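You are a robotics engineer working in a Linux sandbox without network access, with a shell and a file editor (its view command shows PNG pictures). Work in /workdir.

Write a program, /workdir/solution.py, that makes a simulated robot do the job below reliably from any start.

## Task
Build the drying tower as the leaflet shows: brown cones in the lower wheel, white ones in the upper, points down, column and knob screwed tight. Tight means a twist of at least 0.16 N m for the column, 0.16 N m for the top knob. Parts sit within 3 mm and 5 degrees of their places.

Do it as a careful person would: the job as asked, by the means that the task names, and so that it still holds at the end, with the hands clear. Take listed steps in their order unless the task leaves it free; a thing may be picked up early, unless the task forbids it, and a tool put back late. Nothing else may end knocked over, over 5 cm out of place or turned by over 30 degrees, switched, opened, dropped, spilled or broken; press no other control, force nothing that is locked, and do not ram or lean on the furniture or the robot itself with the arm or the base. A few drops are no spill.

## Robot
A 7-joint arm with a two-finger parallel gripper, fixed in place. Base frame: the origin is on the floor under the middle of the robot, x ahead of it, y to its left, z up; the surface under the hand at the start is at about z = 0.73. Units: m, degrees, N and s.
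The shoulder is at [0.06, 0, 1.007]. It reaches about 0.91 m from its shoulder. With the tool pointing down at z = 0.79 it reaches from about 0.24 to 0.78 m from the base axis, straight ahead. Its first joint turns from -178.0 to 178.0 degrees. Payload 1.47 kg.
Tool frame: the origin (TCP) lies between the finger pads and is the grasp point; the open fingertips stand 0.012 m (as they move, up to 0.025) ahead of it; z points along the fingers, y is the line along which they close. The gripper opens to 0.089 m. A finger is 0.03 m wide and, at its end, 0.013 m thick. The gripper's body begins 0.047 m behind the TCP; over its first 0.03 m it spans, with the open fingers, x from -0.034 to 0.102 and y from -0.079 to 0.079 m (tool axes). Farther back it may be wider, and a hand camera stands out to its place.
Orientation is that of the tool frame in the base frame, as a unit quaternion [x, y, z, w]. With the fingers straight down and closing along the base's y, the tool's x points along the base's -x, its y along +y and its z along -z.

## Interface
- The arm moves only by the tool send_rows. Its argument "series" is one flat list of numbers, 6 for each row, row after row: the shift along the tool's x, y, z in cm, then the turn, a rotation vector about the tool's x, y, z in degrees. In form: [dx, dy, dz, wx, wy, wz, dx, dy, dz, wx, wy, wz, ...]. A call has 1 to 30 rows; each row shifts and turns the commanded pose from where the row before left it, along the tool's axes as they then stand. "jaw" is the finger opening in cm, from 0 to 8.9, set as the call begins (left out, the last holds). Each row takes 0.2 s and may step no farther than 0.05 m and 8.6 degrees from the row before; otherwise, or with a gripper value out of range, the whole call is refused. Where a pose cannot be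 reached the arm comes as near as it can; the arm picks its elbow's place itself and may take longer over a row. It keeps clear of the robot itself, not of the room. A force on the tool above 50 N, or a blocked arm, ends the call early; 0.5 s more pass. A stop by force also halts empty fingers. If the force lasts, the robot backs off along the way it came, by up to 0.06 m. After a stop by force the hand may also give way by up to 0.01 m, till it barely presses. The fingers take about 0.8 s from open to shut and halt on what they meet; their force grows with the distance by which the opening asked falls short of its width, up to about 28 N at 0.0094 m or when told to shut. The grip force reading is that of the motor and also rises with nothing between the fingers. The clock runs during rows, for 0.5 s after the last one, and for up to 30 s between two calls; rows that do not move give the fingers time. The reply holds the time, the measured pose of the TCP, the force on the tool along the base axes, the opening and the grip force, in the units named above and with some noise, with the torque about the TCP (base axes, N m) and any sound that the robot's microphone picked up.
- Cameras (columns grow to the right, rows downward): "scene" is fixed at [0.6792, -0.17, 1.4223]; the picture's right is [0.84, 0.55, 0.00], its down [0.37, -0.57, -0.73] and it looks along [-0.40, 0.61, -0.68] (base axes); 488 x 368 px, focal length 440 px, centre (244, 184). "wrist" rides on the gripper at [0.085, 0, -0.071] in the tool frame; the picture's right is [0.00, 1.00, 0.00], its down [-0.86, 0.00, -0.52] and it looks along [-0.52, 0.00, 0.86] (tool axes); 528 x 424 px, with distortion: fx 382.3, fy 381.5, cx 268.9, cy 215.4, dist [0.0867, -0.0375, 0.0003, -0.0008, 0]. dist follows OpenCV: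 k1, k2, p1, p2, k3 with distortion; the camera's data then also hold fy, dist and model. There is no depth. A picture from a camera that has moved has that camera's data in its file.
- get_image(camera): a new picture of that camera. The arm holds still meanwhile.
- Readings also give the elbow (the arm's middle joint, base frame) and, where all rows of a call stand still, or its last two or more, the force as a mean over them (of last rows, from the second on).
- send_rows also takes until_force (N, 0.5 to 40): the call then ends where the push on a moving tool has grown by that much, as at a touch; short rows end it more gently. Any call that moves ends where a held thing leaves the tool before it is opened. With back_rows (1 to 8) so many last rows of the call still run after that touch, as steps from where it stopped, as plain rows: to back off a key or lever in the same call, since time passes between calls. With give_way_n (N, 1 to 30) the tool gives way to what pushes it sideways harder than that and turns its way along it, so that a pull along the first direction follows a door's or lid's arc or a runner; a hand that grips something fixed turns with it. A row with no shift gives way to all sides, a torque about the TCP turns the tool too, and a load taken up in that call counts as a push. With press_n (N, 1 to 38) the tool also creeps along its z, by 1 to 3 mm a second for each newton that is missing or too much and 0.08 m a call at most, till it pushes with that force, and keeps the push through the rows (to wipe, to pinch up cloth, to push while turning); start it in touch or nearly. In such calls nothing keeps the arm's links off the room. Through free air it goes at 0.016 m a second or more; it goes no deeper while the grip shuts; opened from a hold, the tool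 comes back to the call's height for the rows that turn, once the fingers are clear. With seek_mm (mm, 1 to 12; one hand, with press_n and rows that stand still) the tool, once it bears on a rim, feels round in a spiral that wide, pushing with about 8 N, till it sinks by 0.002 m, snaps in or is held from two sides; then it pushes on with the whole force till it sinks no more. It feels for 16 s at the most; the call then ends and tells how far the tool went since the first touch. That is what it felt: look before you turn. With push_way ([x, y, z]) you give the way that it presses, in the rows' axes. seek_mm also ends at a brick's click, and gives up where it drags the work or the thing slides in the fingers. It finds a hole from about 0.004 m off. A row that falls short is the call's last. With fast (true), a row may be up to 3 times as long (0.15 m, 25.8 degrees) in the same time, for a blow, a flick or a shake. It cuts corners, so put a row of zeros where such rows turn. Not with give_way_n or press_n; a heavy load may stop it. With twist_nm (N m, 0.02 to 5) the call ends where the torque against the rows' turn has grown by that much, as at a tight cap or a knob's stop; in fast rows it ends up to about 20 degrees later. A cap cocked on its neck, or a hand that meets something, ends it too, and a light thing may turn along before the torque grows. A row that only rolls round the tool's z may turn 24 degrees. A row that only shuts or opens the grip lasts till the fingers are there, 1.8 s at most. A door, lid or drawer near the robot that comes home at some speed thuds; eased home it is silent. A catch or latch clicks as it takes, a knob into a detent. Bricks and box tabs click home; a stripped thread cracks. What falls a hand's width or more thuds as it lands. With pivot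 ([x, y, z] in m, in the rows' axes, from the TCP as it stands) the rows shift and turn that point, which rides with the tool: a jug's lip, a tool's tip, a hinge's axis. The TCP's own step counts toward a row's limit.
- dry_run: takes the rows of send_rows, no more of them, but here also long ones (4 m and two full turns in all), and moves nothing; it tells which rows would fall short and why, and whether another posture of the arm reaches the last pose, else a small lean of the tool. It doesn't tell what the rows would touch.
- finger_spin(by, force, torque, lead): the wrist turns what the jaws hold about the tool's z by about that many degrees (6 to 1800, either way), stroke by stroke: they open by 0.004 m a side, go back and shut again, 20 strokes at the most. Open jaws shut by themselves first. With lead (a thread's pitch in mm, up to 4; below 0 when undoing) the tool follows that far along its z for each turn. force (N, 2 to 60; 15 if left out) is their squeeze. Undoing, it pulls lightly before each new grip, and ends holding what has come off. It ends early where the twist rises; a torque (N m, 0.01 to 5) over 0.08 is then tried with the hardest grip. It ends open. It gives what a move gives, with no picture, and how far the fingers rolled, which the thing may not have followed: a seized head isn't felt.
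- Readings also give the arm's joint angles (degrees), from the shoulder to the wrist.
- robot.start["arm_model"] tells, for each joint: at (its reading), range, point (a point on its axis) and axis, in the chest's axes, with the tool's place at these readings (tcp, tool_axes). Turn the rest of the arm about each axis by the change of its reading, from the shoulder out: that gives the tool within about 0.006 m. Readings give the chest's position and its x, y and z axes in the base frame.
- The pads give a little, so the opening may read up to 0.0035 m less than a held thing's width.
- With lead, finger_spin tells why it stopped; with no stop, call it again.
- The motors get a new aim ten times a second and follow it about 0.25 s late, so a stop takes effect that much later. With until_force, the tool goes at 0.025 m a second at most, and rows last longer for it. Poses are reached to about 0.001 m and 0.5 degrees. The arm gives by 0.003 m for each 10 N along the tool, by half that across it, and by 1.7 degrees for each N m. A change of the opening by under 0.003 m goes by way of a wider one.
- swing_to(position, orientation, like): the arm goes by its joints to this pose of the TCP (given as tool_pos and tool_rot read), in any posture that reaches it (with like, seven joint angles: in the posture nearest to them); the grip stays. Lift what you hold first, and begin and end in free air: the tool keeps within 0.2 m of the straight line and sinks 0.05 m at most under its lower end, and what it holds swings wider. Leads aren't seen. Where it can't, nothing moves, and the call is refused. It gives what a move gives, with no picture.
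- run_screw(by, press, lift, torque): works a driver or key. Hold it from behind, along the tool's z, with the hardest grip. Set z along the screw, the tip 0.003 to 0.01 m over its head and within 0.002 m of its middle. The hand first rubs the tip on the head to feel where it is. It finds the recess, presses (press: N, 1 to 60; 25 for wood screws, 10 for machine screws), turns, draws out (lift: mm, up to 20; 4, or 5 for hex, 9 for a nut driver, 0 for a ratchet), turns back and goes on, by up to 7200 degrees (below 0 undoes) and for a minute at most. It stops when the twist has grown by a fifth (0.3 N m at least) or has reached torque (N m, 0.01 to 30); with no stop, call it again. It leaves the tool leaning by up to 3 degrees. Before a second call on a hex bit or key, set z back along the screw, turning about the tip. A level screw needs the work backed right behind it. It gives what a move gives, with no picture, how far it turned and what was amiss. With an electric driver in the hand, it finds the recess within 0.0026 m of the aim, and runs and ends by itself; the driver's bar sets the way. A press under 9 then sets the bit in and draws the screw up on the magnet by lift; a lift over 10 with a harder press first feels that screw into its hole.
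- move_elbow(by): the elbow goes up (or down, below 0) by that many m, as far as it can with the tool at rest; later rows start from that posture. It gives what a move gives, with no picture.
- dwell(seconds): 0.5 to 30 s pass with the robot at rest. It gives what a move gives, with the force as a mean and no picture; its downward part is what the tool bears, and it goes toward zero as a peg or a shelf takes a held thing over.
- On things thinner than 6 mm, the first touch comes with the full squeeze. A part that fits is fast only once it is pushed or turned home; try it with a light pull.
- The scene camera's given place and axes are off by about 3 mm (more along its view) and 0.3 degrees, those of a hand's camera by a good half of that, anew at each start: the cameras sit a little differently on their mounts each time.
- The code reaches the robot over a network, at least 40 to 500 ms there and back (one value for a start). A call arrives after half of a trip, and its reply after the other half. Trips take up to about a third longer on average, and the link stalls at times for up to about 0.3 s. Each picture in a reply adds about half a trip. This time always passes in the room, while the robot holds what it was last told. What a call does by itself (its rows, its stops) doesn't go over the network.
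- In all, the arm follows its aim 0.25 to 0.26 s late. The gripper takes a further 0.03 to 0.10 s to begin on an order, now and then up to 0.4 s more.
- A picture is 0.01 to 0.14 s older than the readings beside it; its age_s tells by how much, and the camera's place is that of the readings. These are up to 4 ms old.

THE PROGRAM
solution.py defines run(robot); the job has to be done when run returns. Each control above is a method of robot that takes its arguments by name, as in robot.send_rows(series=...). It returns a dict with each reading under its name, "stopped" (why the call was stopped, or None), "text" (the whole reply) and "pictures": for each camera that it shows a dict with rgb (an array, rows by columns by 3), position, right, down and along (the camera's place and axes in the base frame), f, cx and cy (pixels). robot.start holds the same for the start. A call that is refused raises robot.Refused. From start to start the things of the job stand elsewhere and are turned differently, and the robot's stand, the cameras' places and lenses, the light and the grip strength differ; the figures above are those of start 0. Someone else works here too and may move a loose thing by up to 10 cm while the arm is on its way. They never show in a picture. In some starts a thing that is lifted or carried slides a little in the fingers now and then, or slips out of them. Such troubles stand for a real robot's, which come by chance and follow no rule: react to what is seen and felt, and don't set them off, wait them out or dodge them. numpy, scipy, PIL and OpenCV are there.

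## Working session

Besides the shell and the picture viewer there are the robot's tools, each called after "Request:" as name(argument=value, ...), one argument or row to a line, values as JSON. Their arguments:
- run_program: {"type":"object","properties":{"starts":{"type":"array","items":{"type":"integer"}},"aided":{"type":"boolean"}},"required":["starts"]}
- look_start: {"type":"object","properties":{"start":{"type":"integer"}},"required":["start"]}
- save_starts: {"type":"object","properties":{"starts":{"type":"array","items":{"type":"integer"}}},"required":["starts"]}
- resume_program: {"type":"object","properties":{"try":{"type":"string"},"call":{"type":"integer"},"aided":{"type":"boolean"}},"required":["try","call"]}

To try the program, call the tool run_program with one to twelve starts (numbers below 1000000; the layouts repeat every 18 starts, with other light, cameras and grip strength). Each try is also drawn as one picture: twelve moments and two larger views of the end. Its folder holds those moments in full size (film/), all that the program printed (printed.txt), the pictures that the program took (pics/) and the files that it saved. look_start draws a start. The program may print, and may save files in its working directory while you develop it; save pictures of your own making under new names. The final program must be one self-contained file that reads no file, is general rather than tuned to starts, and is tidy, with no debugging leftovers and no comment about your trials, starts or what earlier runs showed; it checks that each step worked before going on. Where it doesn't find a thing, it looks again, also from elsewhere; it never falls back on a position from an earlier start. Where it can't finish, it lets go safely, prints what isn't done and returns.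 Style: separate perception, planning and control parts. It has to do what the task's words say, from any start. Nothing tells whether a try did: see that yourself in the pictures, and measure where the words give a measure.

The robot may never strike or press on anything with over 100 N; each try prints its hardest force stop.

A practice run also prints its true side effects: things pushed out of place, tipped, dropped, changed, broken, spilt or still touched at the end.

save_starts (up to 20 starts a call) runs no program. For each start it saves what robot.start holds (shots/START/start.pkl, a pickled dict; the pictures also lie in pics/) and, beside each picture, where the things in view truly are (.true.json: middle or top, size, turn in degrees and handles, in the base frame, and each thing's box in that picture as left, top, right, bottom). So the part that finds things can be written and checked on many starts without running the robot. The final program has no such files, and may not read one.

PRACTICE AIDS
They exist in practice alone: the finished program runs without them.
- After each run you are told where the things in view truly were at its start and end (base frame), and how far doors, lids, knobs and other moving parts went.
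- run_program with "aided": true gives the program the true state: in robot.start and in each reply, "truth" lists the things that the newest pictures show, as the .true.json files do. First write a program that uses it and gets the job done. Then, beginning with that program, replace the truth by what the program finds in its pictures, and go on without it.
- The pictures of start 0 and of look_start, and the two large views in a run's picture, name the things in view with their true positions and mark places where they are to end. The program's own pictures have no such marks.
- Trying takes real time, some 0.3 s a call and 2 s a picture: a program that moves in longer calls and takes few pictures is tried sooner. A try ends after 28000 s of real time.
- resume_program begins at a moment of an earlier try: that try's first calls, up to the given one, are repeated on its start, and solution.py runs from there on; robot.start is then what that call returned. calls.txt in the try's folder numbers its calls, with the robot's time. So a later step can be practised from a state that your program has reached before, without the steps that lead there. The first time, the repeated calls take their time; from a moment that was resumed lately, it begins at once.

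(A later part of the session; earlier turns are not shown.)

```bash
cd /workdir && python - <<'E'
import glob
for d in sorted(glob.glob('runs/055_*')):
    C=[l.split() for l in open(d+'/calls.txt') if l.split() and l.split()[0].isdigit()]
    print(d[-3:],len(C),C[-1][1],'pics',sum(c[3]=='get_image' for c in C),'swings',sum(c[3]=='swing_to' for c in C),'other',[ (c[0],' '.join(c[3:])) for c in C if len(c)>4][:8])
E
```

```text
320 472 1177.9 pics 96 swings 67 other []
321 426 1032.7 pics 82 swings 62 other []
322 361 1156.1 pics 80 swings 39 other []
323 316 902.9 pics 72 swings 30 other []
324 423 1133.0 pics 82 swings 61 other []
325 374 953.5 pics 76 swings 48 other []
326 433 1235.3 pics 94 swings 46 other []
327 383 1014.3 pics 76 swings 49 other []
328 345 1011.9 pics 78 swings 33 other []
329 371 962.4 pics 74 swings 44 other []
330 426 1066.4 pics 80 swings 67 other []
331 416 1122.1 pics 90 swings 52 other []
```

```bash
cd /workdir && python - <<'E'
import glob
from PIL import Image, ImageDraw
W,H=132,106
for tag,starts in (('a',(321,322,330)),):
    rows=[]
    for s in starts:
        P=sorted(glob.glob(f'runs/055_start{s}/pics/*_wrist.png'))[1:]
        for k in range(0,len(P),14): rows.append([(p,f'{s}:{k+i}') for i,p in enumerate(P[k:k+14])])
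    S=Image.new('RGB',(W*14,H*len(rows)))
    for r,row in enumerate(rows):
        for i,(p,t) in enumerate(row):
            im=Image.open(p).convert('RGB').resize((W,H)); ImageDraw.Draw(im).text((2,2),t,fill='red'); S.paste(im,(i*W,r*H))
    S.save('tmp/seq.png'); print(S.size)
E
sed -n 2018,2045p solution.py
```

```text
(1848, 1908)
        self.commanded, self.exact = self.tool, False

    def seek(self, width):
        """Pushes down lightly and feels round for a hole or a stud. Tells whether it was found."""
        down = self.commanded.rotation.inv().apply(-UP).tolist()
        self.call("send_rows", series=[0.0] * 48, press_n=6, push_way=down, seek_mm=width * 1000)
        return "it sank" in self.stopped

    def spin(self, angle, torque):
        """Turns what the fingers hold along the kit's thread. Tells whether it came tight, and whether it is gone."""
        self.width = None
        self.call("finger_spin", by=angle, force=15, torque=torque, lead=float(np.sign(angle)) * 1.25)
        return "torque" in self.stopped, "nothing" in self.stopped

    def swing(self, aim, like=None):
        """Goes by the joints to the aim, by default in the plain posture; the commanded pose is then exact."""
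        pose, like = aim.pose, like or aim.posture.joints
        if not self.call("swing_to", pose, position=pose.position.tolist(),
                         orientation=pose.rotation.as_quat().tolist(), like=like):
            raise Setback(f"a swing was stopped: {self.stopped}")
        self.exact = True

    def settle(self):
        """Brings a drifted elbow up, and makes the commanded pose exact after a call that left it in doubt."""
        aim = self.aim
        if abs(self.joints[2]) > 20:
            self.call("move_elbow", by=0.3)
        if not self.exact:
```

View /workdir/tmp/seq.png

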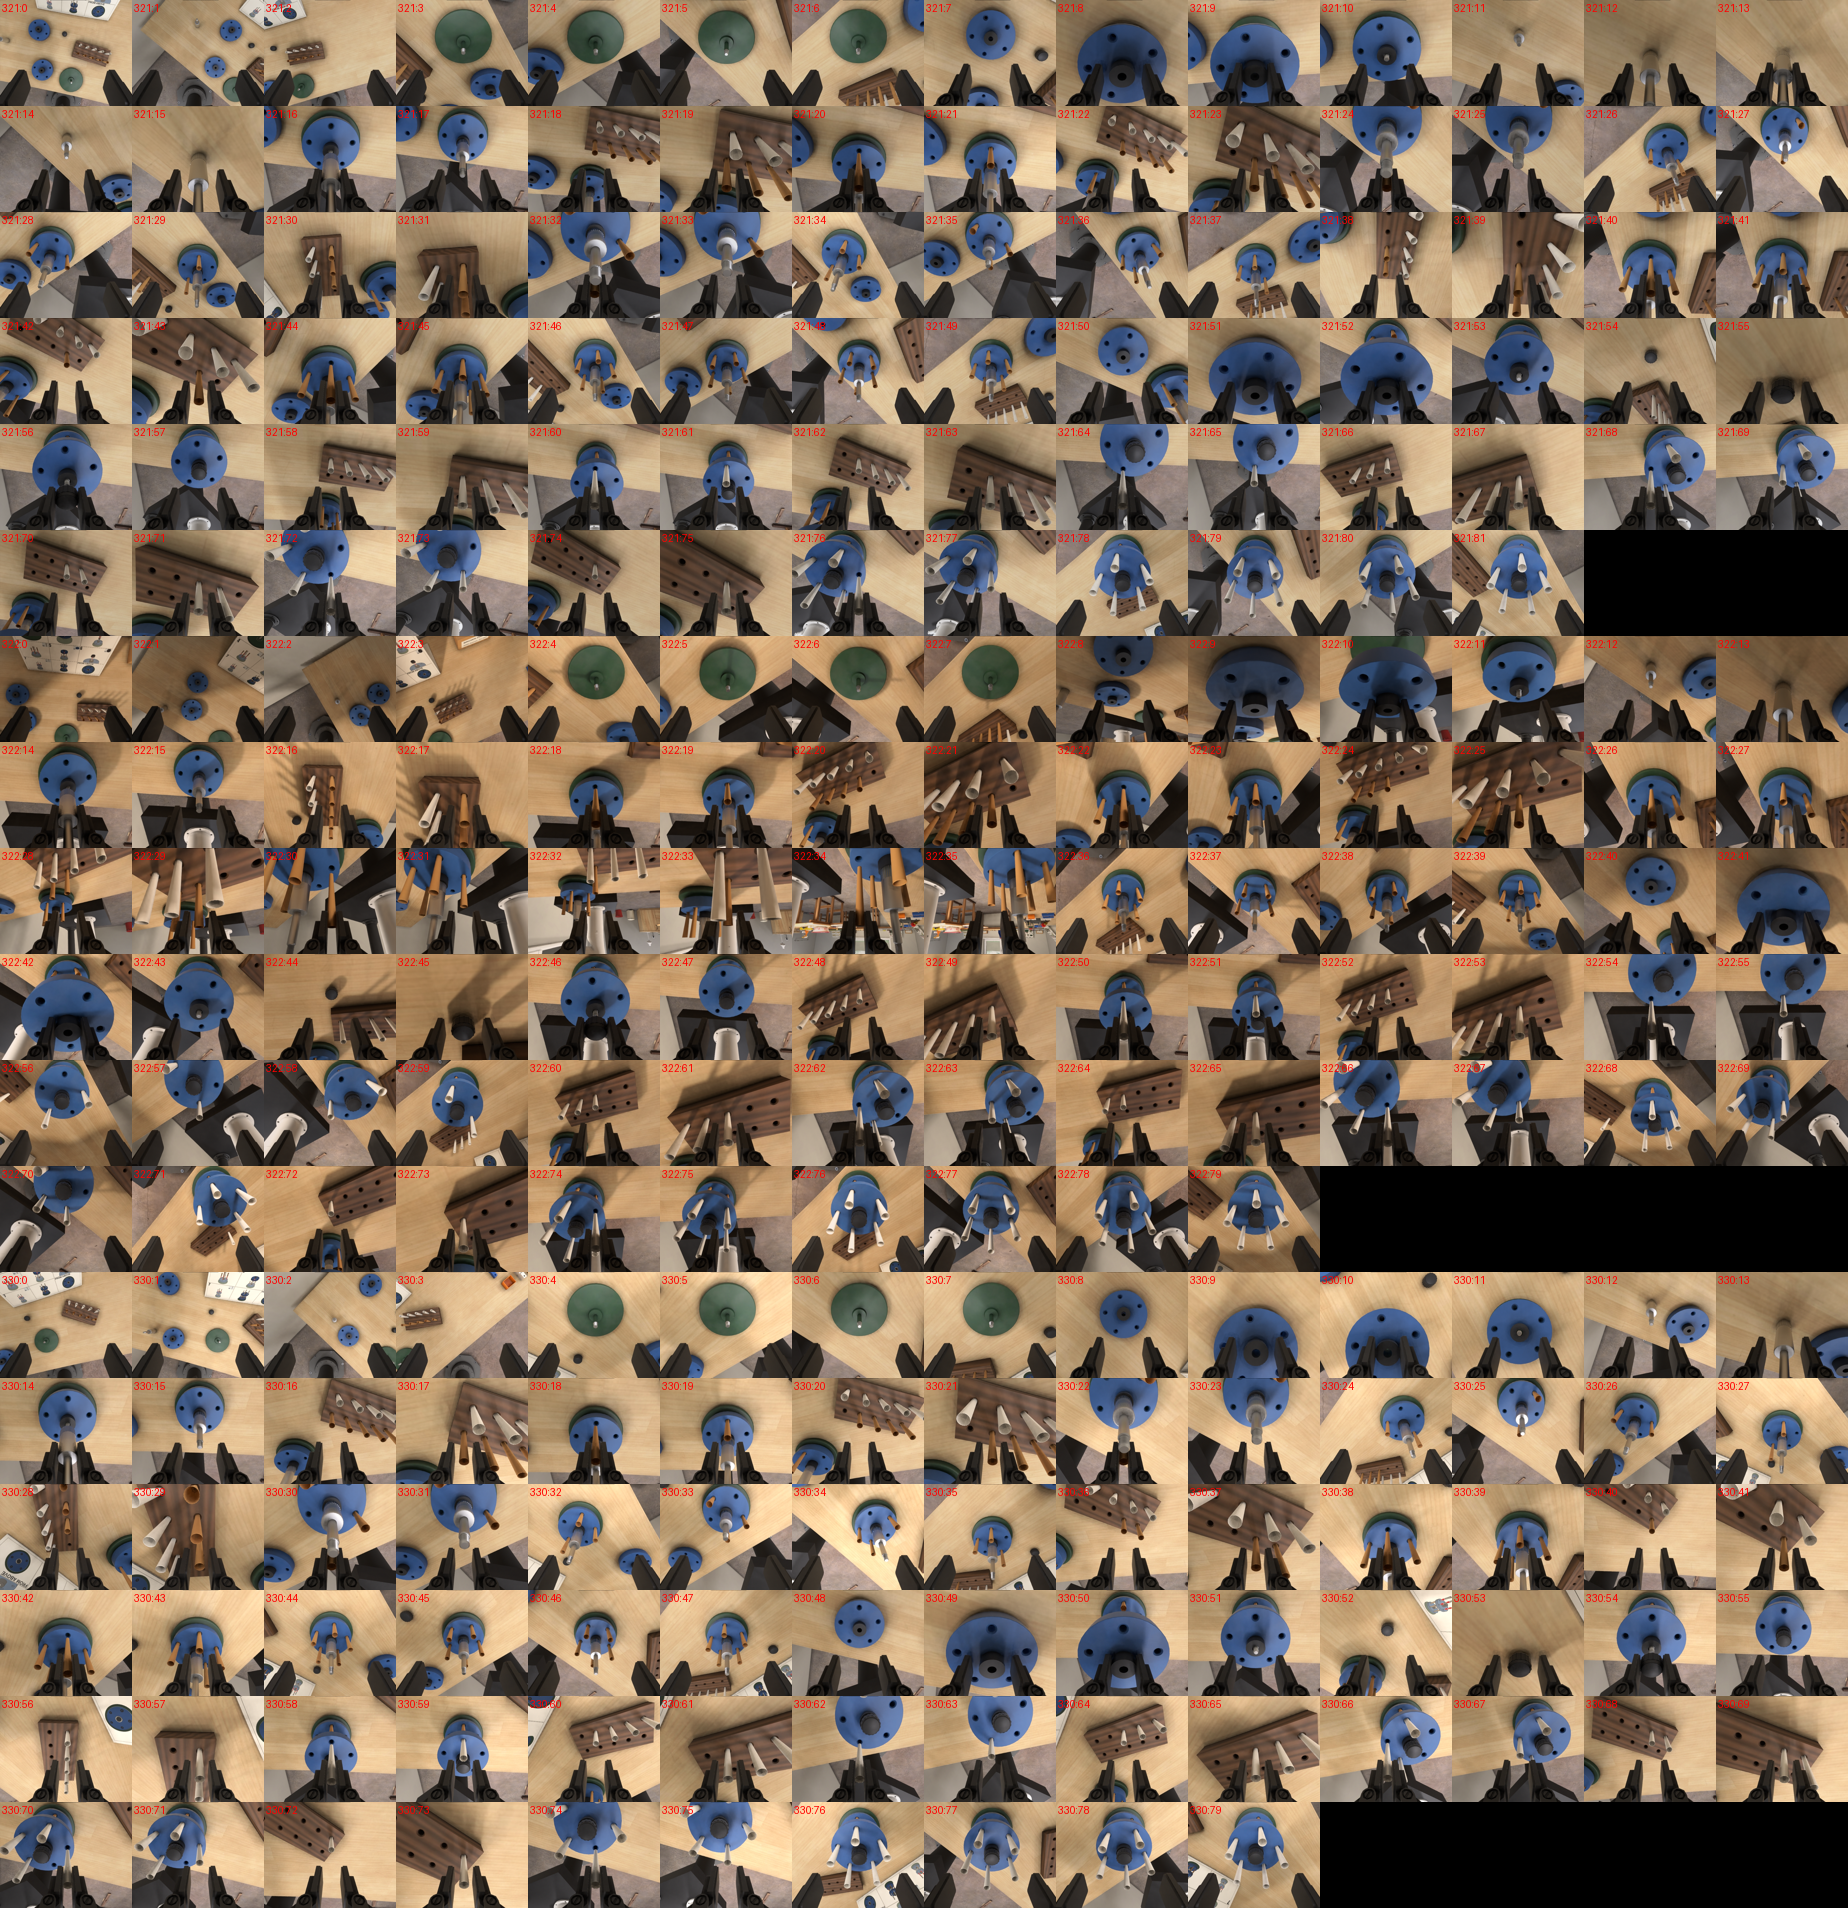

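```bash
cd /workdir && python - <<'E'
import glob
from PIL import Image, ImageDraw
W,H=104,84; N=19
for tag,starts in (('a',(320,323,324,325)),('b',(326,327,328,329,331))):
    rows=[]
    for s in starts:
        P=sorted(glob.glob(f'runs/055_start{s}/pics/*_wrist.png'))[1:]
        for k in range(0,len(P),N): rows.append([(p,f'{s}:{k+i}') for i,p in enumerate(P[k:k+N])])
    S=Image.new('RGB',(W*N,H*len(rows)))
    for r,row in enumerate(rows):
        for i,(p,t) in enumerate(row):
            im=Image.open(p).convert('RGB').resize((W,H)); ImageDraw.Draw(im).text((2,2),t,fill='red'); S.paste(im,(i*W,r*H))
    S.save(f'tmp/seq_{tag}.png'); print(S.size)
E
```

```text
(1976, 1596)
(1976, 1932)
```

View /workdir/tmp/seq_a.png

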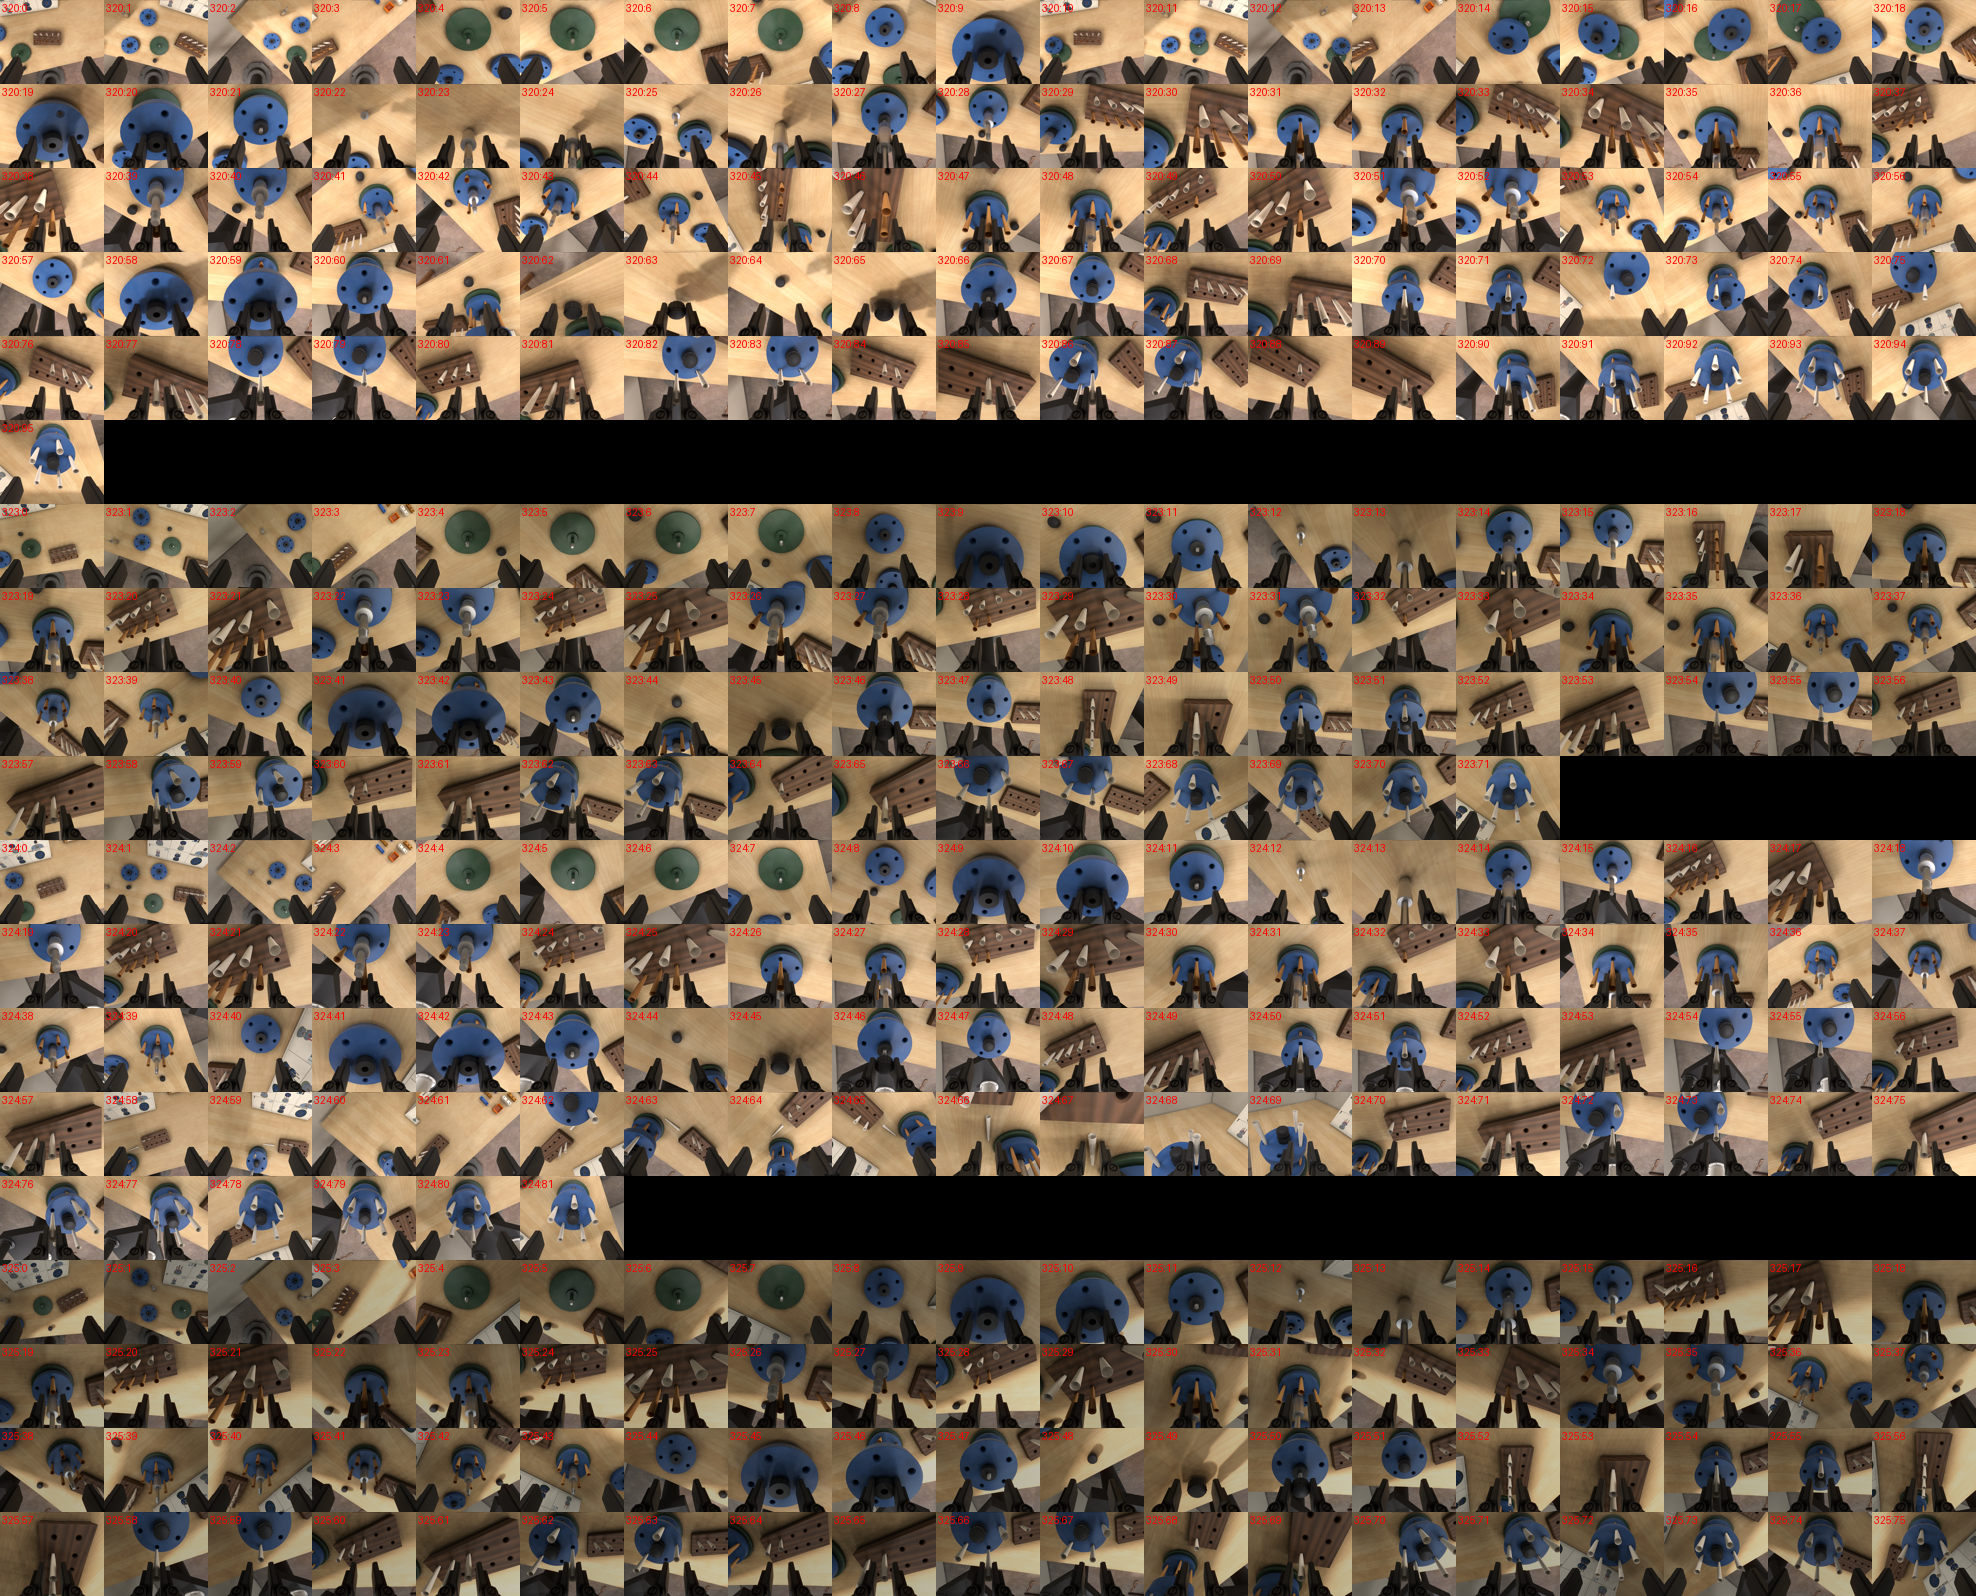

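View /workdir/tmp/seq_b.png

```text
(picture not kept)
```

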